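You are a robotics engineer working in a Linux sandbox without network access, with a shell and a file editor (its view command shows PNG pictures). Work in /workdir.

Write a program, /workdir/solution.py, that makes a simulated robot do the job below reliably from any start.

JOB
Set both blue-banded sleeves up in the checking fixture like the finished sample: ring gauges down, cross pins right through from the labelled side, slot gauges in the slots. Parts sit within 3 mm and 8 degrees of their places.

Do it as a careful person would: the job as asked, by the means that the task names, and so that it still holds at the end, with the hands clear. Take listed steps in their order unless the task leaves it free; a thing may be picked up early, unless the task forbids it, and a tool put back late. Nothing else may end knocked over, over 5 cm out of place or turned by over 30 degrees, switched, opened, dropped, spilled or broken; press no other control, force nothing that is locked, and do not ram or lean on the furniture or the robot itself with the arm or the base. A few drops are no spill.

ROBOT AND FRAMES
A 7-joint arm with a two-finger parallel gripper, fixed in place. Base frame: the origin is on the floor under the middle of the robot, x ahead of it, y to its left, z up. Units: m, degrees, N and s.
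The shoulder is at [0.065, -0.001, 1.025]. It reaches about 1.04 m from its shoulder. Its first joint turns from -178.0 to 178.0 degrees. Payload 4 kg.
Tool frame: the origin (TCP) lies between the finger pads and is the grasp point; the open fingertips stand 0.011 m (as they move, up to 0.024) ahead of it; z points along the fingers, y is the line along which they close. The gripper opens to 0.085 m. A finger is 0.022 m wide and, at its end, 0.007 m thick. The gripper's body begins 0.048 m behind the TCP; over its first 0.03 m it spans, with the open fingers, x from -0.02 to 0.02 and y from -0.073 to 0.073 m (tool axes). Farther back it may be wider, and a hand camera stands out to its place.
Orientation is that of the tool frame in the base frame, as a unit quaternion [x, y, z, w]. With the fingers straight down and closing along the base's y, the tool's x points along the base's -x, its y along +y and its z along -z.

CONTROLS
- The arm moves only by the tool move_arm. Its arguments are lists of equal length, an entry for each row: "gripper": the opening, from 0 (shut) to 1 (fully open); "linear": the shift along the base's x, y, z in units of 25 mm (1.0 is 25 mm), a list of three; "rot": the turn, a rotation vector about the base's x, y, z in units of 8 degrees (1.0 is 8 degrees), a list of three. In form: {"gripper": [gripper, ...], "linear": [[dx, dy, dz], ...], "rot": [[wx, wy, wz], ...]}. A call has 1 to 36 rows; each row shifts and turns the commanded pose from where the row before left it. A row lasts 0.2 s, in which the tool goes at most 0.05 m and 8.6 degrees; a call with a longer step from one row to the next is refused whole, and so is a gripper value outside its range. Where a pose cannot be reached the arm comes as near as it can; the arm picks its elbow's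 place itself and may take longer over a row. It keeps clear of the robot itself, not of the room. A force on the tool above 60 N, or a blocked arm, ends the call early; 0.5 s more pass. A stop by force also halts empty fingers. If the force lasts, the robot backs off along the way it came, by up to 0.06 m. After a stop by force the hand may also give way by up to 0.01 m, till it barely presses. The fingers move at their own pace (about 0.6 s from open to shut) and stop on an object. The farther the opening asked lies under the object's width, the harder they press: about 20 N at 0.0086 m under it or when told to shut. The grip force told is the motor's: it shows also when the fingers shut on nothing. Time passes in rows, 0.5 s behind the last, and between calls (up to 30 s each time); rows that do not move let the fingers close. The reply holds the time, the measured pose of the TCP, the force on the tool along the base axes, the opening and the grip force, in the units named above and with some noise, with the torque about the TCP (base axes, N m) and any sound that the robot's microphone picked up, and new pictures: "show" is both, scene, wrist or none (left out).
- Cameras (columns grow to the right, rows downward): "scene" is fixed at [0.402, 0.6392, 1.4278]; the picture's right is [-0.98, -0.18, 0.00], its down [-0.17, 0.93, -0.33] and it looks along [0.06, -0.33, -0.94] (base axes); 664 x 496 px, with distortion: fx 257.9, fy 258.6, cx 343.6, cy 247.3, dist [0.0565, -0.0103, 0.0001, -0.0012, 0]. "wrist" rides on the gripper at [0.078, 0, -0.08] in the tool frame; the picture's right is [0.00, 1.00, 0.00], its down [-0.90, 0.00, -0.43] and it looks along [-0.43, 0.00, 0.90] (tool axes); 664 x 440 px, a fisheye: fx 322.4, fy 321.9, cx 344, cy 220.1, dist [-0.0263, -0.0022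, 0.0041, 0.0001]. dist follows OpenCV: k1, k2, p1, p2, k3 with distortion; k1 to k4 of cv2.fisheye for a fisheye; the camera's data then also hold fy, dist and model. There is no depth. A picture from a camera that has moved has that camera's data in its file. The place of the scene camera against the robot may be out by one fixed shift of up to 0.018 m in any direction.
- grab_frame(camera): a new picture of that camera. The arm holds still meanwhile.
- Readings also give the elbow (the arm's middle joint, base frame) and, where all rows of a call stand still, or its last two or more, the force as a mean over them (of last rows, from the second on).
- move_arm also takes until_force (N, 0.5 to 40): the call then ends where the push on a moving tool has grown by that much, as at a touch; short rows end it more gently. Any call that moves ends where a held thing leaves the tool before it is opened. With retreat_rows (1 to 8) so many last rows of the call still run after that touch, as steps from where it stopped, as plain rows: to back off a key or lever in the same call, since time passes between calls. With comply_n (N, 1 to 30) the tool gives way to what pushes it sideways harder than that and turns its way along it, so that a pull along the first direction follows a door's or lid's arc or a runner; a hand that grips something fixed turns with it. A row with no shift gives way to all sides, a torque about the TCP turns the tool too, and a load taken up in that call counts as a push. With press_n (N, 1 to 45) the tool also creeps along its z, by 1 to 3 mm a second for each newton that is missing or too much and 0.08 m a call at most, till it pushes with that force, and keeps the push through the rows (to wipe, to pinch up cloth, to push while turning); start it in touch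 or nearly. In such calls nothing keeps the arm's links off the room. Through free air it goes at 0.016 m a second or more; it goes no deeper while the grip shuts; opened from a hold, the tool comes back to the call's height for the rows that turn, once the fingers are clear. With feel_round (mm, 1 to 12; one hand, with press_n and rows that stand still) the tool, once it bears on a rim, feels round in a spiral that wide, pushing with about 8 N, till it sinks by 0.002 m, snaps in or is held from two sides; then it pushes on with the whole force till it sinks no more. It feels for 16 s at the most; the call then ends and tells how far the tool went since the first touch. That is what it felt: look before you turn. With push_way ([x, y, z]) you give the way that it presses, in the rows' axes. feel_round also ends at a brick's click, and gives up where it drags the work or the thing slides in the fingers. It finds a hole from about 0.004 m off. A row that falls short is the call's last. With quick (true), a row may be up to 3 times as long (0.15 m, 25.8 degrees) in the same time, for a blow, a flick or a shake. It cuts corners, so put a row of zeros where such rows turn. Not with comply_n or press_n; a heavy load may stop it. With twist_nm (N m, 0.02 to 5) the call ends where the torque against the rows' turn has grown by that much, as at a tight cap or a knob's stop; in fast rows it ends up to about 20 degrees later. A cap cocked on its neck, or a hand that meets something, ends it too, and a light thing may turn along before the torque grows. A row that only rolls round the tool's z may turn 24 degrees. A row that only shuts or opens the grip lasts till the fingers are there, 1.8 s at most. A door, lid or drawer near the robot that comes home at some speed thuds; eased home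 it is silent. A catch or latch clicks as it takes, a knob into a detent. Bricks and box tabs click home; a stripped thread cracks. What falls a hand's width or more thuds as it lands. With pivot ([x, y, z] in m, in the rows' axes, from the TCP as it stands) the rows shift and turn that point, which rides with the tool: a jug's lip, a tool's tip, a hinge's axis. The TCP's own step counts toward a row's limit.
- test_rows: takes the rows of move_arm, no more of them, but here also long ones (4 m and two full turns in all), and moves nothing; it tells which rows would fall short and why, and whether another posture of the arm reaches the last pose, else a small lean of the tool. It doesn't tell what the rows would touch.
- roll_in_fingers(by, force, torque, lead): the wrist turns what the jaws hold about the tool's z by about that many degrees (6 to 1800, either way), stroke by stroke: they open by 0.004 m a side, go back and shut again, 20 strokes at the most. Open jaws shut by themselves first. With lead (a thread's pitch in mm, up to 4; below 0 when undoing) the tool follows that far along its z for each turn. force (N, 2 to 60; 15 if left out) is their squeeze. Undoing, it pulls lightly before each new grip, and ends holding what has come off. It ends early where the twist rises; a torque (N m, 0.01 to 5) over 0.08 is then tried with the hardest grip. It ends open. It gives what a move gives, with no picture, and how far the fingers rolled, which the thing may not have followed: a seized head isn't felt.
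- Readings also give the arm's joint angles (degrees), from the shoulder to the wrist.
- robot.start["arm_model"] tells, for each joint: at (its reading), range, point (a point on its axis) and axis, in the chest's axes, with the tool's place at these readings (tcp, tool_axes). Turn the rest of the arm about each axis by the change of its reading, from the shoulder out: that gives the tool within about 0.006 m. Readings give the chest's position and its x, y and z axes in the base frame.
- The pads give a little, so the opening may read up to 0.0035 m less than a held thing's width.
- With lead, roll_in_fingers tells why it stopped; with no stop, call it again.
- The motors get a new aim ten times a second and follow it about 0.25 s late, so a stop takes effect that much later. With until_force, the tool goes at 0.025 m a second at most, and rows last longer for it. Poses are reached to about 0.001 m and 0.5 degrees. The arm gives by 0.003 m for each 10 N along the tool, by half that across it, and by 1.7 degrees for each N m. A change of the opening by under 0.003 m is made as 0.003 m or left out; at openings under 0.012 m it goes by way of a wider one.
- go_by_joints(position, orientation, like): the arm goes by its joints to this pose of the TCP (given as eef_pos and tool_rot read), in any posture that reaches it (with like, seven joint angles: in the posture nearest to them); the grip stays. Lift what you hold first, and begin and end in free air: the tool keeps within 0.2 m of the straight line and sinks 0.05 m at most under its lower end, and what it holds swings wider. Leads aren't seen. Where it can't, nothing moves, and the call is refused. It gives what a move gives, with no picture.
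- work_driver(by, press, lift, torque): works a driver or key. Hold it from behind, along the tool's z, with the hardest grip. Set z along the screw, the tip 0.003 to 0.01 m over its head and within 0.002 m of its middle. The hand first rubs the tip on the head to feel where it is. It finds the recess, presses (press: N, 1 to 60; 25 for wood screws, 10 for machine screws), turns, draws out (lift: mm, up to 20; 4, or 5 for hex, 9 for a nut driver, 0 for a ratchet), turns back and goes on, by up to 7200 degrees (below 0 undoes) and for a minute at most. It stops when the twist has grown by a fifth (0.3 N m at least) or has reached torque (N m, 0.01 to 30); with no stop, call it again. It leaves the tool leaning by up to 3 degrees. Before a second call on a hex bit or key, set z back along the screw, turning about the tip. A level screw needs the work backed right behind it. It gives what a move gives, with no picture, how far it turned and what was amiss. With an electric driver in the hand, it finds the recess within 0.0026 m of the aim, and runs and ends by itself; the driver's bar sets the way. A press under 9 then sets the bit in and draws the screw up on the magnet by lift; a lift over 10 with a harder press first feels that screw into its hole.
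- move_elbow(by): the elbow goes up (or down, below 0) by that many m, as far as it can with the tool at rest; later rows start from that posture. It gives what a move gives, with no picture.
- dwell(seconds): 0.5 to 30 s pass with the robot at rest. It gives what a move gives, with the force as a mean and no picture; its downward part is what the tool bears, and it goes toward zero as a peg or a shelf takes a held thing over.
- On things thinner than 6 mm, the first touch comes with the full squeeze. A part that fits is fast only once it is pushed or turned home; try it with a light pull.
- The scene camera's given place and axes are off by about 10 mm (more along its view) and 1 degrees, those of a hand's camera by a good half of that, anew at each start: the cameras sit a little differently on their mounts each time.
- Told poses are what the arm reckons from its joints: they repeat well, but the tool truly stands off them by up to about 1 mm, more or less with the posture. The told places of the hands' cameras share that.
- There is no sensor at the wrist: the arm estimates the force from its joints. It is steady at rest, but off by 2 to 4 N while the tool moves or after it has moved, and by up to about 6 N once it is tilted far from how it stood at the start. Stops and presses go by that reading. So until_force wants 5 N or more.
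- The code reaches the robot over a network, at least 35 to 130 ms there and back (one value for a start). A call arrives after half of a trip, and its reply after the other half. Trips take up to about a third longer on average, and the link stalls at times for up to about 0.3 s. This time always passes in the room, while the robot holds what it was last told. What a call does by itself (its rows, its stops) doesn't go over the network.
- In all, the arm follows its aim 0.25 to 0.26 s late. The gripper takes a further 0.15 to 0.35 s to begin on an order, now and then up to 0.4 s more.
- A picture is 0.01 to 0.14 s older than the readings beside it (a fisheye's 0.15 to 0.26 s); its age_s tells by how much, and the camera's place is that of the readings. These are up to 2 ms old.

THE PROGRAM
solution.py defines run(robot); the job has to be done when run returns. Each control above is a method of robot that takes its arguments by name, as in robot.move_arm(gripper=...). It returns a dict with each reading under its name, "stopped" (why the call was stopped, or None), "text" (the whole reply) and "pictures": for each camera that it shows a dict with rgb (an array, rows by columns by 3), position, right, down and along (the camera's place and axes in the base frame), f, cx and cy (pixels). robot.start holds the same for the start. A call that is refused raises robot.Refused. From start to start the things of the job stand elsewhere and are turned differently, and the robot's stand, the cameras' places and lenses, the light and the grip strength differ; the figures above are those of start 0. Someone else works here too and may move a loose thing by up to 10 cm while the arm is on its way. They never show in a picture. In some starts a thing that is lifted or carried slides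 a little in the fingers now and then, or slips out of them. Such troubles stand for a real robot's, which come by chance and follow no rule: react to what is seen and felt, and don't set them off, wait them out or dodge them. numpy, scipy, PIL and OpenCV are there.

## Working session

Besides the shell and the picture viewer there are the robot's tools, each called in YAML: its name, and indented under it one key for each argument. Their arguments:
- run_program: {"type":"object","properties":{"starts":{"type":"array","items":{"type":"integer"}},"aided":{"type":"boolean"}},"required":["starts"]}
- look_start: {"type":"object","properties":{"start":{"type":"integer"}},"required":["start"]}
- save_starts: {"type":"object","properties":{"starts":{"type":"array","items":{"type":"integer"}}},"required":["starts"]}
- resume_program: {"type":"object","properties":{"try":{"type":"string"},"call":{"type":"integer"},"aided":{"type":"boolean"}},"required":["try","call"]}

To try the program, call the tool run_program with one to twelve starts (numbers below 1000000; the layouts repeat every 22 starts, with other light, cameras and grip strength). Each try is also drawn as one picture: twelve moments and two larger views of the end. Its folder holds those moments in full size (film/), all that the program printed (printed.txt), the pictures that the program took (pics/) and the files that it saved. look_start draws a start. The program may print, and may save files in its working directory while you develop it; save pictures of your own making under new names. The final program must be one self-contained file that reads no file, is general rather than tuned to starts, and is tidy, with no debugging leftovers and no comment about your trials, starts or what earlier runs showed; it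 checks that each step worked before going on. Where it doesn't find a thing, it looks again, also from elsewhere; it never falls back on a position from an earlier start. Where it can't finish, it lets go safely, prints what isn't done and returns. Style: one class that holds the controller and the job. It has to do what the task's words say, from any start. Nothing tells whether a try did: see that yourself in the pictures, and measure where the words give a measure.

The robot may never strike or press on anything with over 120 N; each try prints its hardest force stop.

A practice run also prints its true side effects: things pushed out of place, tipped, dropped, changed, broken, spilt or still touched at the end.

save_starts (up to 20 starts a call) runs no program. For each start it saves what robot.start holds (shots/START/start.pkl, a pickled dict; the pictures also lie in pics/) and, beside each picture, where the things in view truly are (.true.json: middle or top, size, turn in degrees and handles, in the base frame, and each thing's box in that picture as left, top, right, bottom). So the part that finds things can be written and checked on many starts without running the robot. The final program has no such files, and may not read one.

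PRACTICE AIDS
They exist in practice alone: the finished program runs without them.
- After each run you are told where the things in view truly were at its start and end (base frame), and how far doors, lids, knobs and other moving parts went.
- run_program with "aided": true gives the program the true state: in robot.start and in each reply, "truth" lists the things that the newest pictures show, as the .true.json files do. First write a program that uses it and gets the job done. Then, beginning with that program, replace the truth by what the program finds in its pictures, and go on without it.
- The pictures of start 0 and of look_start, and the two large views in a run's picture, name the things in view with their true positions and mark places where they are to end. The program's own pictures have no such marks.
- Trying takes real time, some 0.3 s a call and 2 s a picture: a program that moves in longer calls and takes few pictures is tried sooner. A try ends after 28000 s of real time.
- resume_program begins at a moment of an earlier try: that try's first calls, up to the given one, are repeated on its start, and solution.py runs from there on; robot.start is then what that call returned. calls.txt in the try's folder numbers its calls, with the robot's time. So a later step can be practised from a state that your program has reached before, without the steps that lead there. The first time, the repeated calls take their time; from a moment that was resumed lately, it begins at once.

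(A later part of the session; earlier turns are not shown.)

```bash
cd /workdir; cat src/a_geo.py src/b_models.py src/c_see.py
```

```text
"""Sets two sleeves up in the checking fixture, each with its ring gauge, cross pin and slot gauge.

Everything is found with the wrist camera, by matching solid models of the parts to its pictures.
Poses are 4 x 4 matrices in the base frame. A part's z is its axis, toward its top or its tip.
"""
from itertools import combinations, product
from types import SimpleNamespace

import cv2
import numpy as np
from scipy.spatial.transform import Rotation

MM = 1e-3
DEG = np.pi / 180
UP = np.array([0.0, 0.0, 1.0])


# ---------------------------------------------------------------------------------------- geometry

def length(v):
    return np.linalg.norm(v, axis=-1)


def unit(v):
    return v / (length(v)[..., None] + 1e-12)


def wrap(angle, period=360):
    return (angle + period / 2) % period - period / 2


def bearing(v):
    return np.arctan2(v[..., 1], v[..., 0]) / DEG


def angle_between(a, b):
    return np.arccos(np.clip((unit(a) * unit(b)).sum(-1), -1, 1)) / DEG


def shift(vector):
    pose = np.eye(4)
    pose[:3, 3] = vector
    return pose


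def turn(vector):
    pose = np.eye(4)
    pose[:3, :3] = cv2.Rodrigues(np.asarray(vector, float))[0]
    return pose


def yaw(angle):
    return turn([0, 0, angle * DEG])


def pitch(angle):
    return turn([0, angle * DEG, 0])


def swing(a, b):
    """The shortest turn that takes direction a to direction b."""
    return turn(unit(np.cross(a, b) + [1e-9, 0, 0]) * angle_between(a, b) * DEG)


def about(point, rotation):
    return shift(point) @ rotation @ shift(-point)


def inverse(pose):
    return np.linalg.inv(pose)


def place(pose, points):
    return np.asarray(points) @ pose[:3, :3].T + pose[:3, 3]


def gap(a, b):
    """The shift and the rotation vector that lead from pose a to pose b."""
    return np.r_[b[:3, 3] - a[:3, 3], Rotation.from_matrix(b[:3, :3] @ a[:3, :3].T).as_rotvec()]


def nudged(pose, change):
    return shift(change[:3]) @ about(pose[:3, 3], turn(change[3:])) @ pose


def steps(start, goal, step):
    """Poses on the straight way to a goal, a step or a few degrees apart."""
    way = gap(start, goal)
    count = int(max(length(way[:3]) / step, length(way[3:]) / (4 * DEG)) + 0.99)
    return [nudged(start, way * (row + 1) / count) for row in range(count)]


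def circle(count):
    angles = np.linspace(0, 2 * np.pi, count, endpoint=False)
    return np.c_[np.cos(angles), np.sin(angles)]


def grid(*axes):
    return np.stack(np.meshgrid(*axes, indexing="ij"), -1).reshape(-1, len(axes))


def crossing(eyes, ways, weights, damping=1e-9):
    """The point that lies nearest to all the lines."""
    across = (np.eye(3) - ways[:, :, None] * ways[:, None]) * np.asarray(weights)[:, None, None]
    return np.linalg.solve(across.sum(0) + np.eye(3) * damping, np.einsum("nij,nj->i", across, eyes))


# ------------------------------------------------------------------------------------------ solids

NOTHING, BENCH, STEEL, DARK, ORANGE, GREEN, BLUE, HAND = range(8)


def drum(radii, low, high, paint, bore=0.0, x=0.0, trust=1.0):
    """A cylinder, tube or cone, measured in mm. Trust is the weight of its edges in a fit."""
    return SimpleNamespace(corners=None, radii=np.ones(2) * radii * MM, bore=bore * MM, at=np.array([x * MM, 0]),
                           z=np.array([low, high]) * MM, paint=paint, trust=trust)


def prism(corners, low, high, paint):
    corners = np.array(corners) * MM
    sides = np.roll(corners, -1, 0) - corners
    normals = unit(sides[:, ::-1] * [1, -1])
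    return SimpleNamespace(corners=corners, normals=normals, offsets=(normals * corners).sum(1), bore=0.0,
                           z=np.array([low, high]) * MM, paint=paint, trust=1.0)


def box(x, y, low, high, paint):
    return prism([(-x, -y), (x, -y), (x, y), (-x, y)], low, high, paint)


def pierce(solid, eyes, ways):
    """How far each ray runs to the solid, and the face it meets: 0 an end, -1 the bore, above 0 a side."""
    ends = (solid.z - eyes[..., 2:]) / (ways[:, 2:] + 1e-12)
    if solid.corners is None:
        aside, square = eyes[..., :2] - solid.at, (ways[:, :2] ** 2).sum(1) + 1e-12
        closest = -(ways[:, :2] * aside).sum(1) / square

        def through(radius):
            half = closest ** 2 - ((aside ** 2).sum(-1) - radius ** 2) / square
            half = np.where(half > 0, np.sqrt(np.abs(half)), np.nan)
            return closest - half, closest + half

        (near, far), side = through(np.interp(eyes[..., 2] + closest * ways[:, 2], solid.z, solid.radii)), 1
    else:
        slope = ways[:, :2] @ solid.normals.T + 1e-12
        hits = (solid.offsets - eyes[..., :2] @ solid.normals.T) / slope
        entries = np.where(slope < 0, hits, -np.inf)
        near, far, side = entries.max(1), np.where(slope > 0, hits, np.inf).min(1), 1 + entries.argmax(1)
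    face = np.where(near > ends.min(1), side, 0)
    near, far = np.maximum(near, ends.min(1)), np.minimum(far, ends.max(1))
    if solid.bore:
        first, last = through(solid.bore)
        hollow = (first < near) & (near < last)
        near, face = np.where(hollow, last, near), np.where(hollow, -1, face)
    return np.where((near < far) & (near > 0), near, np.inf), face


def cast(bodies, eyes, ways):
    """Depth, paint and face of the first of the (pose, solids) bodies that each ray meets."""
    depth, paint, face = np.full(len(ways), np.inf), np.zeros(len(ways), int), np.zeros(len(ways), int)
    for pose, solids in bodies:
        own_eyes, own_ways = (eyes - pose[:3, 3]) @ pose[:3, :3], ways @ pose[:3, :3]
        for solid in solids:
            reach, met = pierce(solid, own_eyes, own_ways)
            first = reach < depth - 1e-6
            depth[first], face[first] = reach[first], met[first]
            paint[first] = np.where((met[first] < 0) & (solid.paint == BLUE), STEEL, solid.paint)
    return depth, paint, face


def outlines(solids, eye, spacing):
    """Points, tangents and trust along every line of the solids that may show as an edge from the eye."""
    points, tangents, trust = [], [], []
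    for solid in solids:
        if solid.corners is None:
            for radius, z in [*zip(solid.radii, solid.z)] + [(solid.bore, z) for z in solid.z if solid.bore]:
                ring = circle(int(2 * np.pi * radius / spacing) + 4)
                points += list(np.c_[solid.at + radius * ring, np.full(len(ring), z)])
                tangents += list(np.c_[-ring[:, 1], ring[:, 0], np.zeros(len(ring))])
            out = eye[:2] - solid.at
            grazing = bearing(out) * DEG + np.arccos(min(1, solid.radii[0] / length(out))) * np.array([1, -1])
            lines = [np.c_[solid.at + np.outer(solid.radii, [np.cos(angle), np.sin(angle)]), solid.z] for angle in grazing]
        else:
            lines = [np.c_[[corner, corner], solid.z] for corner in solid.corners]
            lines += [np.c_[[a, b], [z, z]] for a, b in zip(solid.corners, np.roll(solid.corners, -1, 0)) for z in solid.z]
        for a, b in lines:
            count = int(length(b - a) / spacing) + 1
            points += list(a + np.outer((np.arange(count) + 0.5) / count, b - a))
            tangents += [unit(b - a)] * count
        trust += [solid.trust] * (len(points) - len(trust))
    return np.array(points), np.array(tangents), np.array(trust)

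FIXTURE, SAMPLE, SLEEVE, RING, PIN, GAUGE = "fixture", "sample", "sleeve", "ring gauge", "cross pin", "slot gauge"
PLATE_TOP = 16 * MM
SHAPES = {
    FIXTURE: [box(94.6, 34.6, 0, 15.4, STEEL)]
    + [drum(*post, STEEL, x=x) for x in (-50, 50) for post in ((10.5, 15.4, 63.3), (8.3, 63.3, 65.8))],
    SLEEVE: [drum(17, 0.5, 19.8, STEEL, 10.9), drum(17, 19.8, 29.6, BLUE, 10.9), drum(17, 29.6, 57, STEEL, 10.9)],
    RING: [drum(27.6, 0.5, 17.3, DARK, 17.6)],
    PIN: [prism(9.7 * circle(6), -17, 17, GREEN), drum(3, 17, 55, STEEL, trust=0.1),
          drum((3, 1.3), 55, 61, STEEL)],
    GAUGE: [drum(10, 0, 7, STEEL), drum(16.8, 7, 10.8, STEEL), drum(11.7, 10.8, 29.3, ORANGE),
            drum(10.8, 29.3, 30.7, ORANGE)],
    SAMPLE: [drum(36, 0, 16, STEEL), drum(28, 16, 34, DARK), drum(17, 34, 46, BLUE), drum(17, 46, 78, STEEL),
             drum(11.7, 78, 97.5, ORANGE)],
}
SKINS = {kind: outlines(solids, np.ones(3), 3 * MM)[0] for kind, solids in SHAPES.items()}
PIN_REST = 8.6 * MM
UPPER_ARM, FOREARM, WRIST_TO_TCP, FULL_OPENING = 0.4208, 0.3144, 0.3095, 0.085
CELL = 4 * MM
FEASIBLE = 40


def lying(heading):
    """The turn of a part that lies with its axis along a heading."""
    return yaw(heading) @ pitch(90) @ yaw(90)


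def hold(height, width, bite, tilts, floor=-1000, roll=0, final=True, penalty=0):
    """A place to grip a part, in mm: the fingertips reach the bite past its axis, but stay above the floor.

    Tilts are those of the hand against the axis; with a roll of 90 the fingers close along it.
    A hold that is not final only serves to put the part down another way.
    """
    return SimpleNamespace(height=height * MM, width=width * MM, bite=bite * MM, tilts=tilts, floor=floor * MM,
                           roll=roll, final=final, penalty=penalty)


FROM_ABOVE, FROM_BELOW, ACROSS = np.arange(-70, 71, 5), np.arange(120, 241, 10), np.arange(60, 121, 5)
# paint: what a part is known by; mark: where that lies along its axis; size: how far it spreads from there;
# seat: its pose at the foot of a post; turns: how many turns about its axis will do there;
# stroke: the way along its axis from the first touch to the seat; force: the push that ends that way;
# leeway: how far short of the seat it may be let go; rests: slopes of its axis at rest, with how poor each is.
PARTS = {
    SLEEVE: SimpleNamespace(
        paint=BLUE, mark=25 * MM, size=18 * MM, seat=np.eye(4), turns=4, stroke=-50 * MM, force=9, leeway=10 * MM,
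        rests={90: 0, 0: 30},
        holds=[hold(42, 34, 16, FROM_ABOVE), hold(14, 34, 14, FROM_BELOW, final=False),
               hold(29, 58, 12, (-90, 90), roll=90, final=False, penalty=5)]),
    RING: SimpleNamespace(
        paint=DARK, mark=9 * MM, size=29 * MM, seat=np.eye(4), turns=24, stroke=-58 * MM, force=9, leeway=8 * MM,
        rests={90: 0, -90: 0},
        holds=[hold(9, 56, 7, FROM_ABOVE, floor=2), hold(9, 56, 8, (-130, -50, 50, 130), final=False)]),
    PIN: SimpleNamespace(
        paint=GREEN, mark=0, size=20 * MM, seat=shift([0, -35.7 * MM, 37 * MM]) @ lying(90), turns=24, stroke=43 * MM,
        force=6, leeway=2 * MM, rests={0: 0},
        holds=[hold(0, 20, 7, ACROSS), hold(-8, 20, 7, ACROSS, penalty=3), hold(0, 20, 7, (30, 150), final=False)]),
    GAUGE: SimpleNamespace(
        paint=ORANGE, mark=21 * MM, size=16 * MM, seat=shift(51 * MM * UP), turns=24, stroke=-7 * MM, force=7,
        leeway=2 * MM, rests={90: 0, 0: 30},
        holds=[hold(21, 24, 8.5, FROM_ABOVE, floor=12.5), hold(9, 34, 8, np.r_[60:301:10], final=False)]),
    SAMPLE: SimpleNamespace(paint=ORANGE, mark=88 * MM, size=16 * MM),
}
ORDER, STATIONS = (SLEEVE, RING, PIN, GAUGE), {"left": -50 * MM, "right": 50 * MM}


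def mark_of(thing):
    return place(thing.pose, PARTS[thing.kind].mark * UP)


def underside(thing):
    return place(thing.pose, SKINS[thing.kind])[:, 2].min()


def plausible(part):
    """Whether enough of a part's edges and paint showed where the last fit has put it."""
    return part.support + 0.4 * part.likeness > 0.45 and part.likeness > 0.15


def fingertip(width):
    """How far the fingertips stand ahead of the TCP at an opening."""
    return (24 - 13 * (width / 0.085) ** 2) * MM


def hand_body(tool, width):
    """The palm, links and fingers as the camera sees them, drawn in the plane in which they move."""
    half, tip = width / MM / 2, fingertip(width) / MM
    solids = [prism([(-40, -130), (40, -130), (40, -64), (-40, -64)], -32, 32, HAND)]
    for start, end, thickness, breadth in (
            ((half + 3.7, tip), (half + 3.7, tip - 38), 3.9, 11.3),
            ((half + 10, tip - 9), (half + 10, tip - 45), 6, 8),
            ((half + 1, tip - 45), (half + 30, tip - 52), 6.5, 13.5),
            ((half + 7.5, tip - 44), (13, -78), 6.5, 20),
            ((half + 24, tip - 50), (56 + half / 5, -64 - half / 1.8), 7.5, 13),
            ((28, -76), (56 + half / 5, -62 - half / 1.8), 12, 10)):
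        for side in (1, -1):
            a, b = np.multiply([start, end], (side, 1))
            aside = unit(b - a)[::-1] * [1, -1] * thickness
            solids.append(prism([a + aside, b + aside, b - aside, a - aside], -breadth, breadth, HAND))
    return tool @ pitch(90) @ yaw(90), solids


def hand_hull(width):
    """Points on the outside of the hand: fingers, knuckles, palm, camera, housing and wrist."""
    half, tip = width / MM / 2, fingertip(width) / MM
    both = (-1, 1)
    return MM * np.concatenate([
        grid((-11, 0, 11), np.outer(both, (half + 2, half + 8)).ravel(), [tip]),
        grid((-9, 0, 9), np.multiply(both, half + 16), [tip - 7]),
        grid((-14, 14), np.multiply(both, half + 30), [tip - 42]),
        grid((-20, 0, 20), (-70, -35, 0, 35, 70), [-52]),
        grid((55, 85, 112), (-45, 0, 45), (-62, -110)),
        grid((-85, -60), (-38, 0, 38), (-105, -160)),
        *(np.c_[radius * circle(8), np.full(8, z)] for radius, z in ((40, -68), (48, -130), (48, -200)))])


def grip_turn(heading, tilt=0):
    """Fingers down and the camera's side toward the heading; a tilt swings the fingers to that side."""
    return yaw(heading) @ turn([np.pi, 0, 0]) @ pitch(tilt)


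# ---------------------------------------------------------------------------------------- pictures

def project(lens, points):
    """Pixels of points in the frame of a fisheye camera."""
    out = length(points[..., :2]) + 1e-12
    angle = np.arctan2(out, points[..., 2])
    return points[..., :2] * (angle * np.polyval(lens.bend, angle ** 2) / out)[..., None] * lens.focus + lens.centre


def unproject(lens, pixels):
    flat = (pixels - lens.centre) / lens.focus
    angle = length(flat)
    for _ in range(6):
        angle = length(flat) / np.polyval(lens.bend, angle ** 2)
    return np.concatenate([unit(flat) * np.sin(angle)[..., None], np.cos(angle)[..., None]], -1)


def within(view, pixels):
    size = np.array(view.paints.shape[::-1])
    return ((pixels > 4) & (pixels < size - 5)).all(-1) & (length(pixels - view.lens.centre) < 1.02 * view.lens.focus[0])


def pick(image, pixels, how=cv2.INTER_CUBIC):
    """The image's values at any array of pixels."""
    flat = pixels.reshape(-1, 2).astype(np.float32)
    padded = np.pad(flat, ((0, 1024 - len(flat) % 1024), (0, 0))).reshape(-1, 1024, 2)
    values = cv2.remap(image, padded, None, how, borderMode=cv2.BORDER_REPLICATE)
    return values.reshape(-1, *image.shape[2:])[:len(flat)].reshape(*pixels.shape[:-1], *image.shape[2:])


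def bench_colour(rgb):
    """The commonest of the bright, pale colours."""
    pixels = rgb[::4, ::4].reshape(-1, 3)
    pale = np.r_[pixels[pixels.min(1) > 0.7 * pixels.max(1) + 5], [[128] * 3]].astype(np.float32)
    return np.median(pale[pale.mean(1) >= 0.8 * np.percentile(pale.mean(1), 85)], 0)


def label_paints(balanced):
    hue, saturation, value = cv2.split(cv2.cvtColor(cv2.GaussianBlur(balanced, (0, 0), 0.7), cv2.COLOR_RGB2HSV))
    coloured = saturation * value > 0.09
    return np.select(
        [coloured & (saturation > 0.38) & (hue > 13) & (hue < 33),
         coloured & (saturation > 0.22) & (hue > 118) & (hue < 160),
         coloured & (saturation > 0.25) & (hue > 219) & (hue < 240),
         value < 0.58,
         (saturation > 0.04) & (saturation < 0.25) & (hue > 185) & (hue < 270),
         (saturation < 0.12) & (value < 1.25)],
        [ORANGE, GREEN, BLUE, DARK, STEEL, BENCH], NOTHING).astype(np.uint8)


def blobs(view, paint):
    """The outlines of the patches of one paint, as arrays of pixels."""
    found, _ = cv2.findContours((view.paints == paint).astype(np.uint8), cv2.RETR_LIST, cv2.CHAIN_APPROX_NONE)
    return [outline[:, 0].astype(float) for outline in found if cv2.contourArea(outline, True) < -5]


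def widen(heights, margin):
    size = 2 * round(margin / CELL) + 1
    return cv2.dilate(heights, cv2.getStructuringElement(cv2.MORPH_ELLIPSE, (size, size)))


def on_the_level(thing):
    """How far a thing that rests on the bench may be off: only along the bench and about the upright."""
    round_from_above = thing.kind != FIXTURE and abs(thing.pose[2, 2]) > 0.98
    return np.array([10 * MM, 10 * MM, 0, 0, 0, 0 if round_from_above else 10 * DEG])


def by(shifts, turns):
    """A spread for a fit, given in mm and degrees."""
    return lambda _: np.r_[np.ones(3) * shifts * MM, np.ones(3) * turns * DEG]

# How the picture's colour changes on passing onto a paint.
CUES = np.zeros((8, 3))
CUES[[DARK, ORANGE, GREEN, BLUE]] = [(-0.33, -0.33, -0.33), (0.7, 0, -0.7), (-0.6, 1, -0.4), (-0.6, -0.3, 0.9)]


def visible_edges(pose, solids, others, eye, spacing):
    """Points of a body that show as edges, with the direction across each edge, its colour step and trust."""
    points, tangents, trust = outlines(solids, place(inverse(pose), eye), spacing)
    sights = place(pose, points) - eye
    far = length(sights)
    across = np.cross(tangents @ pose[:3, :3].T, unit(sights))
    shows = length(across) > 0.15
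    across = unit(across)
    either_side = [unit(sights + side * 0.12 * MM * across) for side in (-1, 1)]
    depth, paint, face = (x.reshape(2, -1) for x in cast([(pose, solids)], eye, np.concatenate(either_side)))
    depth = np.minimum(depth, 9)
    crease = (face[0] != face[1]) & (solids is SHAPES[FIXTURE])
    shows &= (depth.max(0) > far - MM) & ((paint[0] != paint[1]) | (abs(depth[0] - depth[1]) > 4 * MM) | crease)
    for side in (-1, 1):
        shows[shows] = cast(others, eye, unit(sights + side * 1.2 * MM * across)[shows])[0] > far[shows] - MM
    return points[shows], sights[shows], across[shows], (CUES[paint[1]] - CUES[paint[0]])[shows], trust[shows]


def find_edges(view, camera, pose, solids, others, reach):
    """Looks for a body's edges within some pixels of where they should be. Each find is a plane through the eye."""
    spacing = 3 * length(pose[:3, 3] - camera[:3, 3]) / view.lens.focus[0]
    points, sights, across, cues, trust = visible_edges(pose, solids, others, camera[:3, 3], min(spacing, 2 * MM))
    pixels = project(view.lens, sights @ camera[:3, :3])
    normals = unit(project(view.lens, (sights + 1e-5 * across) @ camera[:3, :3]) - pixels)
    points, pixels, normals, cues, trust = (x[within(view, pixels)] for x in (points, pixels, normals, cues, trust))
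    tangents, steps = normals[:, ::-1] * [-1, 1], np.arange(-reach - 1, reach + 1.1, 0.5)
    profiles = sum(pick(view.image, (pixels + k * tangents)[:, None] + steps[:, None] * normals[:, None])
                   for k in (-1, 0, 1)) / 3
    slopes = profiles[:, 2:] - profiles[:, :-2]
    cued = cues.any(1)
    strength = np.where(cued[:, None], np.einsum("nsc,nc->ns", slopes, cues), abs(slopes.mean(2)))
    before, here, after, steps = strength[:, :-2], strength[:, 1:-1], strength[:, 2:], steps[2:-2]
    peaks = np.where((here >= before) & (here > after), here, 0)
    best = np.arange(len(peaks)), (np.sqrt(np.maximum(peaks, 0)) * np.exp(-(steps / reach) ** 2)).argmax(1)
    offsets = steps[best[1]] + 0.25 * (before - after)[best] / np.minimum((before - 2 * here + after)[best], -1e-6)
    offsets = np.clip(offsets, -reach, reach)
    found = pixels + offsets[:, None] * normals
    planes = unit(np.cross(unproject(view.lens, found + tangents / 2), unproject(view.lens, found - tangents / 2)))
    weights = np.clip(peaks[best] / 0.06, 0, 1) * (peaks[best] > 0.01)
    return SimpleNamespace(points=points, planes=planes * view.lens.focus[0], weights=weights * trust * np.where(cued, 1, 0.6),
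                           support=weights * np.exp(-offsets ** 2 / 2), pixels=pixels, found=found)


class Mishap(Exception):
    """A step went wrong; the job goes on from whatever is then seen."""


class Hopeless(Mishap):
    """The job cannot go on."""


class Job:
    def __init__(self, robot):
        self.robot = robot
        self.read(robot.start)
        camera = robot.start["pictures"]["wrist"]
        axes = Rotation.from_matrix(np.array([camera["right"], camera["down"], camera["along"]]).T).as_matrix()
        self.told_mount = inverse(self.tool) @ np.block([[axes, np.c_[camera["position"]]], [0, 0, 0, 1]])
        self.mount = self.told_mount
        self.shoulder = np.add(robot.start["chest position"], [robot.start["arm_model"]["point"][0][0], 0, 0])
        self.aim = self.tool
        self.opening = FULL_OPENING
        self.held = None
        self.bench = None
        self.fixture = None
        self.ready = False
        self.area = None
        self.corner = np.zeros(2)
        self.clutter = None
        self.sightings = None
        self.last_seen = None
        self.things = []
        self.shunned = []
        self.failed_grips = 0
        self.doubtful = False

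    def read(self, reply):
        self.reply = reply
        self.tool = shift(reply["eef_pos"]) @ turn(Rotation.from_quat(reply["tool_rot"]).as_rotvec())
        self.width = reply["gripper_width"]
        return reply

    def new_view(self):
        camera = self.reply["pictures"]["wrist"]
        lens = SimpleNamespace(focus=np.array([camera["f"], camera["fy"]]), centre=np.array([camera["cx"], camera["cy"]]),
                               bend=np.r_[camera["dist"][::-1], 1])
        rgb = camera["rgb"].astype(np.float32)
        image = rgb / bench_colour(rgb)
        return SimpleNamespace(lens=lens, image=image, paints=label_paints(image), tool=self.tool,
                               hand=hand_body(self.tool, self.width), hints={})

    def surroundings(self, thing, view):
        """The bodies that may hide a thing in a view."""
        return [view.hand] + [(other.pose, SHAPES[other.kind]) for other in self.things
                              if other is not thing and length(other.pose[:3, 3] - thing.pose[:3, 3]) < 0.17]

    def fit(self, things, views, spread, reaches=(6, 4, 3, 2), axes=np.eye(3), calibrate=False):
        """Moves things till their edges lie on those in the views.

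        spread(thing) tells how far each may be off along and about the axes. A calibration also
        adjusts the camera's mount and the bench's height. A view may hint where to look first for a kind of thing.
        """
        frame = np.kron(np.eye(2), axes)
        spreads = np.concatenate([np.array([8 * MM] * 3 + [1.5 * DEG] * 3 + [10 * MM]) * calibrate]
                                 + [spread(thing) for thing in things])
        stiffness, moved = (spreads + 1e-8) ** -2, np.zeros(len(spreads))
        for reach in reaches:
            finds = [(7 + 6 * i, thing, view,
                      find_edges(view, view.tool @ self.mount, view.hints.pop(thing.kind, thing.pose),
                                 SHAPES[thing.kind], self.surroundings(thing, view), reach))
                     for i, thing in enumerate(things) for view in views
                     if length(thing.pose[:3, 3] - view.tool[:3, 3]) < 0.45]
            for _ in range(5):
                normal, pull = np.diag(stiffness), stiffness * moved
                for first, thing, view, edges in finds:
                    camera, points = view.tool @ self.mount, place(thing.pose, edges.points)
                    sights = points - camera[:3, 3]
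                    planes = edges.planes @ camera[:3, :3].T / length(sights)[:, None]
                    misses = (planes * sights).sum(1)
                    slopes = np.c_[-planes @ view.tool[:3, :3], np.cross(planes, sights) @ view.tool[:3, :3], planes[:, 2],
                                   np.c_[planes, np.cross(points - thing.pose[:3, 3], planes)] @ frame]
                    weights = 0.3 * edges.weights / (1 + (misses / (0.3 * reach)) ** 2)
                    unknowns = np.r_[:7, first:first + 6]
                    normal[np.ix_(unknowns, unknowns)] += slopes.T @ (slopes * weights[:, None])
                    pull[unknowns] += slopes.T @ (weights * misses)
                change = -np.linalg.solve(normal, pull)
                moved += change
                if calibrate:
                    self.mount, self.bench = nudged(self.mount, change[:6]), self.bench + change[6]
                for thing, own in zip(things, change[7:].reshape(-1, 6)):
                    thing.pose = shift(change[6] * UP) @ nudged(thing.pose, frame @ own)
        for thing in things:
            support = np.concatenate([[]] + [edges.support for _, other, _, edges in finds if other is thing])
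            thing.in_sight, thing.support = len(support), support.sum() / (len(support) + 10)
```

```bash
cd /workdir; cat src/d_find.py src/e_move.py
```

```text
    def sightlines(self, thing, views):
        """Rays round a part's mark from every view: whether each shows the part's paint, and what else it meets."""
        part, centre = PARTS[thing.kind], mark_of(thing)
        disc = grid(*[np.linspace(-1, 1, 26)] * 2, [0])
        disc = 1.4 * part.size * disc[length(disc) < 1]
        rays = [np.zeros((0, 10))]
        for number, view in enumerate(views):
            camera = view.tool @ self.mount
            eye = camera[:3, 3]
            ways = unit(centre - eye + place(swing(UP, centre - eye), disc))
            pixels = project(view.lens, ways @ camera[:3, :3])
            if length(centre - eye) < 0.5 and within(view, pixels).mean() > 0.5:
                free, met, _ = cast(self.surroundings(thing, view), eye, ways)
                excused = met != NOTHING if part.paint == DARK else met == part.paint
                shown = pick(view.paints, pixels, cv2.INTER_NEAREST) == part.paint
                rays.append(np.c_[np.tile(np.r_[number, eye], (len(ways), 1)), ways, free, shown, excused][within(view, pixels)])
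        rays = np.concatenate(rays)
        return SimpleNamespace(view=rays[:, 0], eyes=rays[:, 1:4], ways=rays[:, 4:7], free=rays[:, 7],
                               shown=rays[:, 8] > 0, excused=rays[:, 9] > 0)

    def overlap(self, kind, pose, rays, presumed=0, level=False):
        """How well a part's paint covers what the rays show (0 to 1), and a shift that would centre it better.

        With little paint in sight the answer tends to the presumed one.
        """
        depth, paint, _ = cast([(pose, SHAPES[kind])], rays.eyes, rays.ways)
        due = (paint == PARTS[kind].paint) & (depth <= rays.free)
        shown = rays.shown & (due | ~rays.excused)
        offsets, ways, weights = [np.zeros(3)], [UP], [0]
        for number in np.unique(rays.view):
            a, b = due & (rays.view == number), shown & (rays.view == number)
            if a.any() and b.any():
                offsets.append((rays.ways[b].mean(0) - rays.ways[a].mean(0)) * depth[a].mean())
                ways.append(unit(rays.ways[a].mean(0)))
                weights.append(min(a.sum(), b.sum()))
        likeness = ((due & shown).sum() + 25 * presumed) / ((due | shown).sum() + 25)
        return likeness, crossing(np.array(offsets), np.array(ways), weights, (2, 2, 1e9 if level else 2))

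    def best_fit(self, part, poses, views, spread, reaches=(6, 4, 3, 2), axes=np.eye(3), presumed=0):
        """Fits a part from each of some poses, and keeps the result that explains the views best."""
        results = []
        for part.pose in poses:
            self.fit([part], views, spread, reaches, axes)
            likeness = self.overlap(part.kind, part.pose, self.sightlines(part, views), presumed)[0] if part.kind in PARTS else 0
            results.append((part.pose, part.support, likeness))
        part.pose, part.support, part.likeness = max(results, key=lambda result: result[1] + result[2])

    def spots(self, kind, views, any_way):
        """Points where a part's mark may be: patches of its paint and size, at its resting height or seen twice."""
        part, sights = PARTS[kind], []
        for view in views:
            camera = view.tool @ self.mount
            patches = [unproject(view.lens, outline) @ camera[:3, :3].T for outline in blobs(view, part.paint)]
            sights.append([(camera[:3, 3], unit(ways.mean(0)), length(ways - ways.mean(0)).max()) for ways in patches])
        if any_way:
            groups = [(a, b) for first, second in combinations(sights, 2) for a in first for b in second
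                      if a[1] @ b[1] < np.cos(10 * DEG)]
        else:
            groups = [(sight,) for of_view in sights for sight in of_view]
        points = []
        for group in groups:
            eyes, ways, spreads = map(np.array, zip(*group))
            rest = self.bench + (PIN_REST if kind == PIN else part.mark)
            point = crossing(eyes, ways, [1, 1]) if any_way else eyes[0] + ways[0] * (rest - eyes[0, 2]) / ways[0, 2]
            far = ((point - eyes) * ways).sum(1)
            sizes, miss = far * spreads / part.size, length(eyes + far[:, None] * ways - point).sum()
            if (-0.01 < point[2] - self.bench < 0.11 and miss < 0.7 * part.size and far.max() < 0.5
                    and 0.55 < sizes.min() and sizes.max() < 1.3):
                points.append((miss + 0.02 * far.mean(), point))
        distinct = []
        for _, point in sorted(points, key=lambda entry: entry[0]):
            if all(length(point - other) > 0.7 * part.size for other in distinct):
                distinct.append(point)
        return distinct

    def recognise(self, kind, point, views, any_way):
        """The part whose mark lies near a point, in the pose that explains the views best; None if none does."""
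        turns = [lying(heading) for heading in range(0, 180, 15)] if kind == PIN else [np.eye(4)]
        if any_way:
            turns += [lying(heading) @ turn([slope * DEG, 0, 0]) for slope in (0, 25, 55)
                      for heading in range(0, 360 if slope else 180, 20 if slope < 50 else 45)]
        to_foot = shift(-PARTS[kind].mark * UP)
        rays = self.sightlines(SimpleNamespace(kind=kind, pose=shift(point) @ to_foot), views)
        trials = []
        for rotation in turns:
            pose = shift(point) @ rotation @ to_foot
            for _ in range(3):
                likeness, better = self.overlap(kind, pose, rays, level=not any_way)
                pose = shift(better) @ pose
            trials.append((likeness, pose))
        trials.sort(key=lambda trial: -trial[0])
        poses = [pose for likeness, pose in trials[:4 if any_way else 1] if likeness > 0.18]
        if kind == PIN or (any_way and kind != RING):
            poses += [pose @ inverse(to_foot) @ pitch(180) @ to_foot for pose in poses]
        if not poses:
            return None
        part = SimpleNamespace(kind=kind, pose=None)
        self.best_fit(part, poses, views, by(5, 10) if any_way else on_the_level)
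        part.score = part.support + part.likeness - 0.1 * any_way
        return part

    def notches(self, sleeve, view):
        """How well a view shows the rims of a sleeve's four holes and slots, for each degree of a quarter turn."""
        hole, slot = circle(16), grid((-1, 1), (12.5, 13.5, 14.5, 15.5))
        sides = []
        for beside in (-0.4, 0.4):
            across, height = (3.7 + beside) * hole.T
            sides.append(MM * np.r_[np.c_[np.sqrt(17 ** 2 - across ** 2), across, 37 + height],
                                    np.c_[slot[:, 1], slot[:, 0] * (2.5 + beside), np.full(len(slot), 58)]])
        turns = np.array([(sleeve.pose @ yaw(angle))[:3, :3].T for angle in range(360)])
        camera = view.tool @ self.mount
        sights = np.array(sides)[:, None] @ turns + sleeve.pose[:3, 3] - camera[:3, 3]
        pixels = project(view.lens, sights @ camera[:3, :3])
        greys = np.log(np.maximum(pick(view.image, pixels).mean(-1), 0) + 0.1)
        ways, far = unit(sights[0]), length(sights[0])
        facing = -(np.repeat(np.eye(3)[[0, 2]], (len(hole), len(slot)), 0) @ turns * ways).sum(-1)
        free = cast(self.surroundings(sleeve, view), camera[:3, 3], ways.reshape(-1, 3))[0].reshape(far.shape)
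        weights = np.clip(2 * facing - 0.3, 0, 1) * within(view, pixels[0]) * (free > far + MM)
        edges = np.sqrt(abs(greys[0] - greys[1]))
        return ((edges - (edges * weights).sum() / (weights.sum() + 1)) * weights).reshape(4, 90, -1).sum((0, 2))

    # -------------------------------------------------------------------------------------- moving

    def follow(self, poses, **options):
        """Runs the tool through poses, a row for each. Tells whether it got to the last."""
        for first in range(0, len(poses), 36):
            batch = poses[first:first + 36]
            rows = np.array([gap(a, b) for a, b in zip([self.aim] + batch, batch)])
            reply = self.read(self.robot.move_arm(
                gripper=[self.opening / FULL_OPENING] * len(rows), linear=(rows[:, :3] / 0.025).tolist(),
                rot=(rows[:, 3:] / (8 * DEG)).tolist(), **options))
            # Rows count from the commanded pose, which the arm follows with some play.
            lag = gap(batch[-1], self.tool)
            cut_short = bool(reply["stopped"]) or length(lag[:3]) > 10 * MM or length(lag[3:]) > 5 * DEG
            self.aim = self.tool if cut_short or length(lag[:3]) > 1.5 * MM else nudged(batch[-1], 0.6 * lag)
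            if self.held:
                self.held.pose = self.tool @ self.held.grip
                if self.width < self.held.width - 6 * MM:
                    part, self.held = self.held, None
                    raise self.lose(part, "slipped out of the fingers")
            if cut_short:
                dbg("stopped", reply["stopped"], lag[:3] / MM)
                return False
        return True

    def glide(self, goal, step=0.015, **options):
        return self.follow(steps(self.aim, goal, step) or [goal], **options)

    def settle(self, goal):
        for _ in range(3):
            if length(goal[:3, 3] - self.tool[:3, 3]) > 0.5 * MM:
                self.follow([goal] * 2)

    def set_fingers(self, width):
        self.opening = min(width, FULL_OPENING)
        self.follow([self.aim] * 3)

    def look(self):
        self.follow([self.aim] * 2, show="wrist")
        view = self.new_view()
        if self.clutter is not None and not self.held:
            self.carve(view)
        return view

    def lean_and_heading(self, tool):
        lean = swing(-UP, tool[:3, 2])
        return gap(np.eye(4), lean)[3:], bearing(lean[:3, :3].T @ tool[:3, 0])

    def crossing_poses(self, goal):
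        """Poses on the straight way from the tool to a goal, turning the way round that the wrist allows."""
        (lean, heading), (last_lean, last_heading) = self.lean_and_heading(self.aim), self.lean_and_heading(goal)
        outward, last_outward = bearing(self.aim[:3, 3] - self.shoulder), bearing(goal[:3, 3] - self.shoulder)
        wrist = self.reply["joint angles"][6]
        twist = wrist + wrap(heading - outward - wrist)
        last_twist = twist + wrap(last_heading - last_outward - twist)
        if abs(last_twist) > 185:
            last_twist = wrap(last_twist)
        swivel = wrap(last_outward - outward) + last_twist - twist
        across = goal[:3, 3] - self.aim[:3, 3]
        count = int(max(length(across) / (0.025 if self.held else 0.035), (abs(swivel) + length(last_lean - lean) / DEG) / 7)) + 1
        return np.array([shift(self.aim[:3, 3] + share * across) @ turn(lean + share * (last_lean - lean))
                         @ grip_turn(heading + share * swivel) for share in np.arange(count + 1) / count])

    def path_to(self, goal):
        """Poses that lead up, across and down to a goal, high enough for the hand and its load to clear everything."""
        poses = self.crossing_poses(goal)
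        if self.bench is not None:
            points = hand_hull(max(self.width, self.opening))
            if self.held:
                points = np.r_[points, place(self.held.grip, SKINS[self.held.kind])]
            depths = self.depths(poses, points, np.maximum(self.relief(self.held, 16 * MM), 0.05)).max(1)
            poses[:, 2, 3] = np.maximum(poses[:, 2, 3], min((poses[:, 2, 3] + depths).max() + 0.02, self.bench + 0.24))
        return steps(self.aim, poses[0], 0.02) + list(poses[1:]) + steps(poses[-1], goal, 0.02)

    def rise(self):
        self.glide(shift(max(0, self.shoulder[2] - self.aim[2, 3]) * UP) @ self.aim, 0.02)

    def twisted(self):
        """Whether the wrist has flipped over, or the elbow has wandered far to a side."""
        ahead = unit(self.tool[:3, 3] - WRIST_TO_TCP * self.tool[:3, 2] - self.shoulder)
        swing_of_elbow = angle_between(np.cross(ahead, self.reply["elbow"] - self.shoulder), np.cross(ahead, UP))
        return self.reply["joint angles"][5] < 5 or swing_of_elbow > 45

    def unwind(self):
        """Takes the arm by its joints to its easiest posture, high over the bench."""
        self.rise()
        outward = float(bearing(self.tool[:3, 3] - self.shoulder))
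        home = shift(self.shoulder) @ yaw(outward) @ shift([0.48, 0, 0.03]) @ grip_turn(0)
        dbg("unwind", self.reply["joint angles"])
        try:
            self.read(self.robot.go_by_joints(
                position=home[:3, 3].tolist(), orientation=Rotation.from_matrix(home[:3, :3]).as_quat().tolist(),
                like=[outward, 24, 0, 73, 0, 83, 0]))
            self.aim = self.tool
        except self.robot.Refused:
            self.follow(self.path_to(home))

    def travel(self, goal):
        """Goes to a pose by way of free air; where a joint comes to its end, once more from an easy posture."""
        if self.follow(self.path_to(goal)):
            return
        if not self.reply["stopped"]:
            self.unwind()
            if self.follow(self.path_to(goal)):
                return
        self.shunned.append(goal)
        raise Mishap("the arm was stopped on its way")

    # ------------------------------------------------------------------------------------ planning

    def strain(self, tools):
        """How awkward tool poses are for the arm; above 100 where it can't take them."""
        fingers = tools[..., :3, 2]
        wrist = tools[..., :3, 3] - WRIST_TO_TCP * fingers - self.shoulder
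        span, ahead = length(wrist), unit(wrist)
        opening = np.arccos(np.clip((FOREARM ** 2 + span ** 2 - UPPER_ARM ** 2) / (2 * FOREARM * span), -1, 1))
        forearm = ahead * np.cos(opening)[..., None] - unit(UP - ahead * ahead[..., 2:]) * np.sin(opening)[..., None]
        bend, lean = angle_between(forearm, fingers), angle_between(fingers, -UP)
        # The wrist may flip over where some swing of the elbow lines the forearm up with the fingers.
        least_bend = angle_between(fingers, ahead) - opening / DEG
        twist = abs(wrap(bearing(tools[..., :3, 1]) + 90 - bearing(wrist)))
        return (np.interp(span, (0.27, 0.33, 0.69, 0.72, 0.725), (200, 0, 0, 6, 200))
                + np.interp(least_bend, (8, 26), (20, 0)) + np.interp(bend, (98, 110, 114), (0, 6, 200))
                + np.interp(twist, (0, 130, 180), (0, 1, 4)) + np.interp(lean, (0, 30, 60, 65), (0, 2, 8, 200)))

    def carve(self, view):
        """Lowers the map of unknown clutter wherever a view looks through to the bare bench."""
        pale = cv2.erode(np.isin(view.paints, (BENCH, STEEL)).astype(np.uint8), np.ones((5, 5)))
        _, patches, stats, _ = cv2.connectedComponentsWithStats(pale)
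        bare = (stats[patches, cv2.CC_STAT_AREA] > 0.06 * pale.size) * pale
        camera = view.tool @ self.mount
        cells = self.corner + grid(*map(np.arange, self.clutter.shape)) * CELL
        near = np.flatnonzero(length(cells - camera[:2, 3]) < 1.7 * (camera[2, 3] - self.bench))

        def seen_bare(which, height):
            pixels = project(view.lens, place(inverse(camera), np.c_[cells[which], np.full(len(which), self.bench + height)]))
            return within(view, pixels) & (pick(bare, pixels, cv2.INTER_NEAREST) > 0)

        self.sightings.flat[near] += seen_bare(near, 0)
        for height in (0, 0.01, 0.02, 0.035, 0.05, 0.07, 0.09, 0.12):
            near = near[self.clutter.flat[near] > height]
            self.clutter.flat[near[seen_bare(near, height)]] = height

    def relief(self, without, margin):
        """Heights over the bench of all but one thing, widened by a margin."""
        if self.clutter is None:
            return np.full((1, 1), 0.1)
        known, explained = np.zeros_like(self.clutter), np.zeros_like(self.clutter)
        for thing in self.things:
            half = 26 if thing is self.fixture else 17
            cells = grid(*[np.arange(-half, half + 1)] * 2) + ((thing.pose[:2, 3] - self.corner) / CELL).astype(int)
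            cells = np.clip(cells, 0, len(known) - 1)
            above = np.c_[self.corner + cells * CELL, np.full(len(cells), self.bench + 1)]
            heights = np.maximum(1 - cast([(thing.pose, SHAPES[thing.kind])], above, np.tile(-UP, (len(cells), 1)))[0], 0)
            for layer in [explained] * (thing is not self.held) + [known] * (thing is not without):
                np.maximum.at(layer, tuple(cells.T), heights)
        # Clutter can only stand behind the bench's front edge.
        bare = cv2.findNonZero(cv2.erode(np.uint8(self.sightings >= 3), np.ones((15, 15))))
        bench = cv2.convexHull(np.r_[bare, bare + (300 * self.area[1::-1, 1]).astype(np.int32)])
        unknown = self.clutter * cv2.fillConvexPoly(np.zeros_like(known), bench, 1)
        unknown *= self.clutter > widen(explained + 0.02 * (explained > 0), 20 * MM)
        return widen(np.maximum(known, unknown), margin)

    def heights(self, relief, points):
        cells = np.clip(np.rint((points[..., :2] - self.corner) / CELL).astype(int), 0, len(relief) - 1)
        return relief[cells[..., 0], cells[..., 1]]

    def depths(self, tools, points, relief):
        """How deep points of the hand lie in the relief at each tool pose; below 0 where they are clear."""
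        where = points @ np.swapaxes(tools[..., :3, :3], -1, -2) + tools[..., None, :3, 3]
        return self.bench + self.heights(relief, where) - where[..., 2]

    def cost(self, tools, width, without=None):
        """How poor tool poses are, for the arm's reach and for the room round the hand."""
        points, total = hand_hull(width), self.strain(tools)
        for margin, weight in ((0, 0.8), (4 * MM, 0.3), (12 * MM, 0.06)):
            depth = self.depths(tools, points, self.relief(without, margin)) / MM
            total += weight * np.minimum(depth, 40).max(-1, initial=0)
        for failed in self.shunned:
            total += 10 * np.exp(-(abs(tools - failed) @ [1, 1, 1, 5]).sum(-1))
        lowest = (points @ tools[..., 2, :3, None])[..., 0].min(-1) + tools[..., 2, 3]
        return total + 200 * (lowest < self.bench + MM)

    def look_at(self, frame, eye, heading=0):
        """Takes a picture of a frame's origin, from as near to a place in that frame as the arm and the room allow."""
        if self.twisted():
            self.unwind()
        turns = grid(np.arange(-90, 91, 15), np.arange(-15, 56, 10))
        shifts = grid((-0.2, -0.1, -0.05, 0, 0.04, 0.08, 0.14), (0, 0.03, 0.07))
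        eyes = place(frame, eye) + shifts @ [unit((frame[:3, 3] - self.shoulder) * [1, 1, 0]), UP]
        tools = np.array([shift(spot) for spot in eyes])[:, None] @ np.array(
            [grip_turn(bearing(frame[:3, 1]) + heading + more, tilt) @ shift(-self.mount[:3, 3]) for more, tilt in turns])
        sights = np.einsum("ni,nmij->nmj", unit(frame[:3, 3] - eyes), (tools @ self.mount)[..., :3, :2])
        off_centre = length(np.arcsin(sights) / DEG * [0.67, 1] + [0, 8])
        costs = (self.cost(shift(-0.03 * UP) @ tools, FULL_OPENING) + 100 * abs(shifts).sum(1)[:, None]
                 + 0.1 * abs(turns[:, 0]) + np.interp(off_centre, (0, 15, 30, 60), (0, 2, 10, 100)))
        self.opening = FULL_OPENING
        dbg("look", costs.min().round(1), shifts[costs.min(1).argmin()], turns[costs.min(0).argmin()])
        self.travel(tools.reshape(-1, 4, 4)[costs.argmin()])
        return self.look()
```

```bash
cd /workdir; cat src/f_fixture.py src/g_parts.py
```

```text
    # --------------------------------------------------------------------------------- the fixture

    def spot_plate(self, view, benches):
        """The fixture, where a steel rectangle of its size with bare bench round it shows in a view; else None."""
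        camera, best, step = view.tool @ self.mount, (1.2, None), 0.01
        for heading in range(0, 180, 4):
            ways = place(yaw(heading), grid(*[np.arange(-130, 130) * step] * 2, [-1]))
            pixels = project(view.lens, ways @ camera[:3, :3])
            paints = (pick(view.paints, pixels, cv2.INTER_NEAREST) * within(view, pixels)).reshape(260, 260)
            steel, bare = np.float32(paints == STEEL) + 0.5 * np.float32(paints > STEEL), np.float32(paints == BENCH)
            for bench in benches:
                depth = camera[2, 3] - bench - PLATE_TOP
                inner, outer = (np.rint(np.array(size) / depth / step).astype(int) for size in ((0.07, 0.19), (0.1, 0.22)))
                rim = cv2.blur(bare, outer) * outer.prod() - cv2.blur(bare, inner) * inner.prod()
                scores = cv2.blur(steel, inner) + rim / (outer.prod() - inner.prod())
                if scores.max() > best[0]:
                    best = scores.max(), shift(camera[:3, 3] + depth * ways[scores.argmax()] - PLATE_TOP * UP) @ yaw(heading)
        dbg("plate", best[0])
        if best[1] is None:
            return None
        plate = SimpleNamespace(kind=FIXTURE, pose=best[1])
        self.fit([plate], [view], by((20, 20, 20 * (len(benches) > 1)), (0, 0, 12)), (8, 6, 4, 3, 2))
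        dbg("fixture", plate.support, plate.pose[:3, 3] / MM)
        return plate if plate.support > 0.5 else None

    def find_fixture(self):
        """Looks along the bench, to both sides of where the arm starts, till the fixture shows."""
        ahead = bearing(self.tool[:3, 3] - self.shoulder)
        for radius in (0.55, 0.42, 0.68):
            for heading in sorted(range(-60, 121, 30), key=lambda heading: abs(heading - (ahead + 30) / 2)):
                self.travel(shift(self.shoulder) @ yaw(heading) @ shift([radius, 0, 0]) @ grip_turn(0, 22))
                plate = self.spot_plate(self.look(), self.shoulder[2] - np.arange(0.16, 0.42, 0.015))
                if plate:
                    return plate
        raise Mishap("the fixture was not found")

    def lettering(self, side, views):
        """How strongly print shows on one long side of the plate."""
        strip = grid(np.arange(-44, 44, 0.5), [35 * side], np.arange(5, 11.1, 1.5)) * MM
        contrasts = [0]
        for view in views:
            camera = view.tool @ self.mount
            sights = place(self.fixture.pose, strip) - camera[:3, 3]
            pixels = project(view.lens, sights @ camera[:3, :3])
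            facing = -side * unit(sights.mean(0)) @ self.fixture.pose[:3, 1]
            hidden = cast([view.hand], camera[:3, 3], unit(sights))[0] < length(sights)
            if facing > 0.25 and within(view, pixels).all() and not hidden.any():
                grey = pick(view.image, pixels).mean(1).reshape(-1, 5)
                contrasts.append((grey - cv2.blur(grey, (1, 21))).std() / grey.mean())
        return max(contrasts)

    def calibrate(self):
        """Measures the fixture, the bench's height and the camera's mount together, from views all round."""
        fixture, views = self.fixture, []
        for x, y, heading in ((0.03, 0, -80), (0, -0.13, 0), (-0.03, -0.13, 80), (0, 0.13, 0), (-0.1, -0.09, -40)):
            view, before = self.look_at(fixture.pose, (x, y, 0.245), heading), fixture.pose
            guesses = [before @ shift(offset) for offset in 16 * MM * grid((-1, 0, 1), (-1, 0, 1), [0])]
            self.best_fit(fixture, guesses, [view], by(10, (1, 1, 4)), (12, 8, 5, 3, 2))
            view.hints[FIXTURE], fixture.pose = fixture.pose, before
            views.append(view)
            self.fit([fixture], views, on_the_level, (10, 7, 5, 3, 2), calibrate=True)
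            dbg("cal", self.mount[:3, 3] / MM, self.bench / MM, fixture.support)
        if fixture.support < 0.6:
            self.shunned += [view.tool for view in views]
            raise Mishap("the views of the fixture do not agree")
        return views

    def get_bearings(self):
        """Finds the fixture, its labelled side and the parts, and calibrates the camera on them."""
        self.things, self.bench, self.clutter, self.mount = [], None, None, self.told_mount
        fixture = self.find_fixture()
        if fixture.pose[:3, 1] @ (fixture.pose[:3, 3] - self.shoulder) < 0:
            fixture.pose = fixture.pose @ yaw(180)
        self.fixture, self.things, self.bench = fixture, [fixture], fixture.pose[2, 3]
        views = self.calibrate()
        self.area = fixture.pose
        front, back = (self.lettering(side, views) for side in (-1, 1))
        dbg("label", front, back)
        if back > max(2 * front, 0.035):
            fixture.pose = fixture.pose @ yaw(180)
        self.corner = self.area[:2, 3] - 0.7
        self.clutter, self.sightings = np.full((350, 350), 0.16, np.float32), np.zeros((350, 350), int)
        for view in views:
            self.carve(view)
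        views += self.sweep(self.area, np.linspace(-0.3, 0.3, 5))
        for kind in (SAMPLE, *ORDER):
            self.search(kind, views[-5:], [False])
        self.fit([thing for thing in self.things if thing.kind != SAMPLE], views, on_the_level, (4, 3, 2), calibrate=True)
        dbg("cal", self.mount[:3, 3] / MM, self.bench / MM, fixture.support)
        self.ready = True

    def track_fixture(self, views):
        """Measures where the fixture, which stands loose, is now; what is on it goes along."""
        fixture, before = self.fixture, self.fixture.pose
        riders = [part for part in self.things if part is not fixture and part is not self.held and self.on_fixture(part)]
        self.fit([fixture], views, by((2, 2, 0), (0, 0, 2)), (10, 6, 4, 3, 2))
        dbg("track", fixture.in_sight, fixture.support, gap(before, fixture.pose)[[0, 1, 5]] / [MM, MM, DEG])
        moved = fixture.in_sight > 40 and fixture.support < 0.4
        if moved or fixture.in_sight <= 40:
            fixture.pose = before
        if moved:
            fixture.pose = self.find_fixture_again(riders)
        for part in riders:
            part.pose = fixture.pose @ inverse(before) @ part.pose
        return not moved

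    def find_fixture_again(self, riders):
        before, things = self.fixture.pose, self.things
        for x, y in ((0, -0.03), (0.08, 0.04), (-0.08, 0.04), (0, -0.1)):
            view = self.look_at(self.area @ shift(place(inverse(self.area) @ before, [x, y, 0])), (0, -0.02, 0.36))
            self.things = []
            plate = self.spot_plate(view, [self.bench])
            self.things = things
            if plate:
                return plate.pose @ yaw(0 if plate.pose[:3, 1] @ before[:3, 1] > 0 else 180)
        raise Mishap("the fixture is no longer in sight")

    # ----------------------------------------------------------------------------------- the parts

    def all_of(self, kind):
        return [thing for thing in self.things if thing.kind == kind]

    def on_fixture(self, part):
        above = underside(part) > self.bench + 8 * MM
        return above and (abs(place(inverse(self.fixture.pose), mark_of(part))[:2]) < (0.11, 0.06)).all()

    def claimed(self, kind, point):
        """Whether a point belongs to a part that is known already, or to the finished sample."""
        return (any(length(point - mark_of(other)) < PARTS[kind].size for other in self.all_of(kind))
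                or any(length((point - sample.pose[:3, 3])[:2]) < 0.045 for sample in self.all_of(SAMPLE)))

    def search(self, kind, views, ways):
        """Adds the parts of a kind that the views show: as they stand on the bench, or lying any way."""
        finds = [self.recognise(kind, point, views, any_way) for any_way in ways
                 for point in self.spots(kind, views, any_way) if not self.claimed(kind, point)]
        for part in sorted(filter(None, finds), key=lambda part: -part.score):
            rests = abs(underside(part) - self.bench) < 5 * MM or self.on_fixture(part)
            wanted = len(self.all_of(kind)) < (1 if kind == SAMPLE else 2) and not self.claimed(kind, mark_of(part))
            dbg("find", kind, part.pose[:3, 3] / MM, part.pose[:3, 2], np.array([part.support, part.likeness]), rests, wanted)
            if rests and wanted and part.support > 0.45 and part.score > 0.85:
                if kind == RING and part.pose[2, 2] < 0:
                    part.pose = part.pose @ about(PARTS[RING].mark * UP, pitch(180))
                self.things.append(part)
                self.doubtful |= self.engaged(part)

    def sweep(self, frame, offsets):
        """Pictures from a row of places along a frame's x."""
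        return [self.look_at(frame @ shift([x, 0.01, 0]), (0, -0.05, 0.33)) for x in offsets]

    def hunt(self, kind):
        """Looks for one more part of a kind: round the place where one was lost, then over the whole bench."""
        sweeps = [(self.area @ shift([0, y, 0]) @ yaw(angle), np.linspace(-half, half, count))
                  for y, angle, half, count in ((0.16, 0, 0.33, 6), (-0.04, 0, 0.45, 7), (0.06, 20, 0.33, 6), (0.33, 0, 0.3, 5))]
        if self.last_seen is not None:
            there = shift((self.last_seen - self.area[:3, 3]) * [1, 1, 0]) @ self.area
            sweeps = [(there @ shift([0, y, 0]), (-0.09, 0, 0.09)) for y in (0, 0.12)] + sweeps
        self.last_seen, known = None, len(self.all_of(kind))
        for frame, offsets in sweeps:
            views = self.sweep(frame, offsets)
            self.search(SAMPLE, views, [False] * (not self.all_of(SAMPLE)))
            self.search(kind, views, [False, True])
            if len(self.all_of(kind)) > known:
                return
        raise Hopeless(f"a {kind} was not found")

    def lose(self, part, why):
        """Forgets a part's pose, and gives the mishap to raise."""
        self.things = [other for other in self.things if other is not part]
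        self.last_seen = mark_of(part)
        return Mishap(f"a {part.kind} {why}")

    def seat(self, kind, station):
        return self.fixture.pose @ shift([STATIONS[station], 0, PLATE_TOP]) @ PARTS[kind].seat

    def way_in(self, kind, station):
        return self.seat(kind, station)[:3, 2] * np.sign(PARTS[kind].stroke)

    def shortfall(self, part, station):
        """How far a part still has to go along its way in; infinite unless it is on that way."""
        own, stroke = inverse(self.seat(part.kind, station)) @ part.pose, PARTS[part.kind].stroke
        short = -own[2, 3] * np.sign(stroke)
        entered = -4 * MM < short < abs(stroke) - 1.5 * MM
        return short if entered and length(own[:2, 3]) < 3.5 * MM and angle_between(own[:3, 2], UP) < 8 else np.inf

    def engaged(self, part):
        return any(np.isfinite(self.shortfall(part, station)) for station in STATIONS)

    def seated(self, part, station, leeway=2 * MM):
        askew = abs(wrap(bearing(part.pose[:3, 0]) - bearing(self.fixture.pose[:3, 0]), 90)) * (part.kind == SLEEVE)
        return self.shortfall(part, station) < leeway and askew < 5.5

    def undone(self):
        return [(kind, station) for kind in ORDER for station in STATIONS
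                if not any(self.seated(part, station) for part in self.all_of(kind))]

    def next_part(self, kind, station):
        """The nearest part of a kind that is not in its place yet."""
        free = [part for part in self.all_of(kind) if not any(self.seated(part, other) for other in STATIONS)]
        return min(free, key=lambda part: length(part.pose[:3, 3] - self.seat(kind, station)[:3, 3]))

    def inspect(self, part, views):
        """Measures a part on the fixture afresh."""
        self.best_fit(part, [part.pose], views, by((0.7, 0.7, 3), (1, 1, 0)), axes=part.pose[:3, :3], presumed=1)
        if part.kind == SLEEVE:
            part.pose = part.pose @ yaw(sum(self.notches(part, view) for view in views).argmax())
        dbg("inspect", part.kind, np.array([part.support, part.likeness]), [(s, gap(np.eye(4), inverse(self.seat(part.kind, s)) @ part.pose) / ([MM] * 3 + [DEG] * 3)) for s in STATIONS if np.isfinite(self.shortfall(part, s))])
        if not plausible(part):
            raise self.lose(part, "is not where it was put")
```

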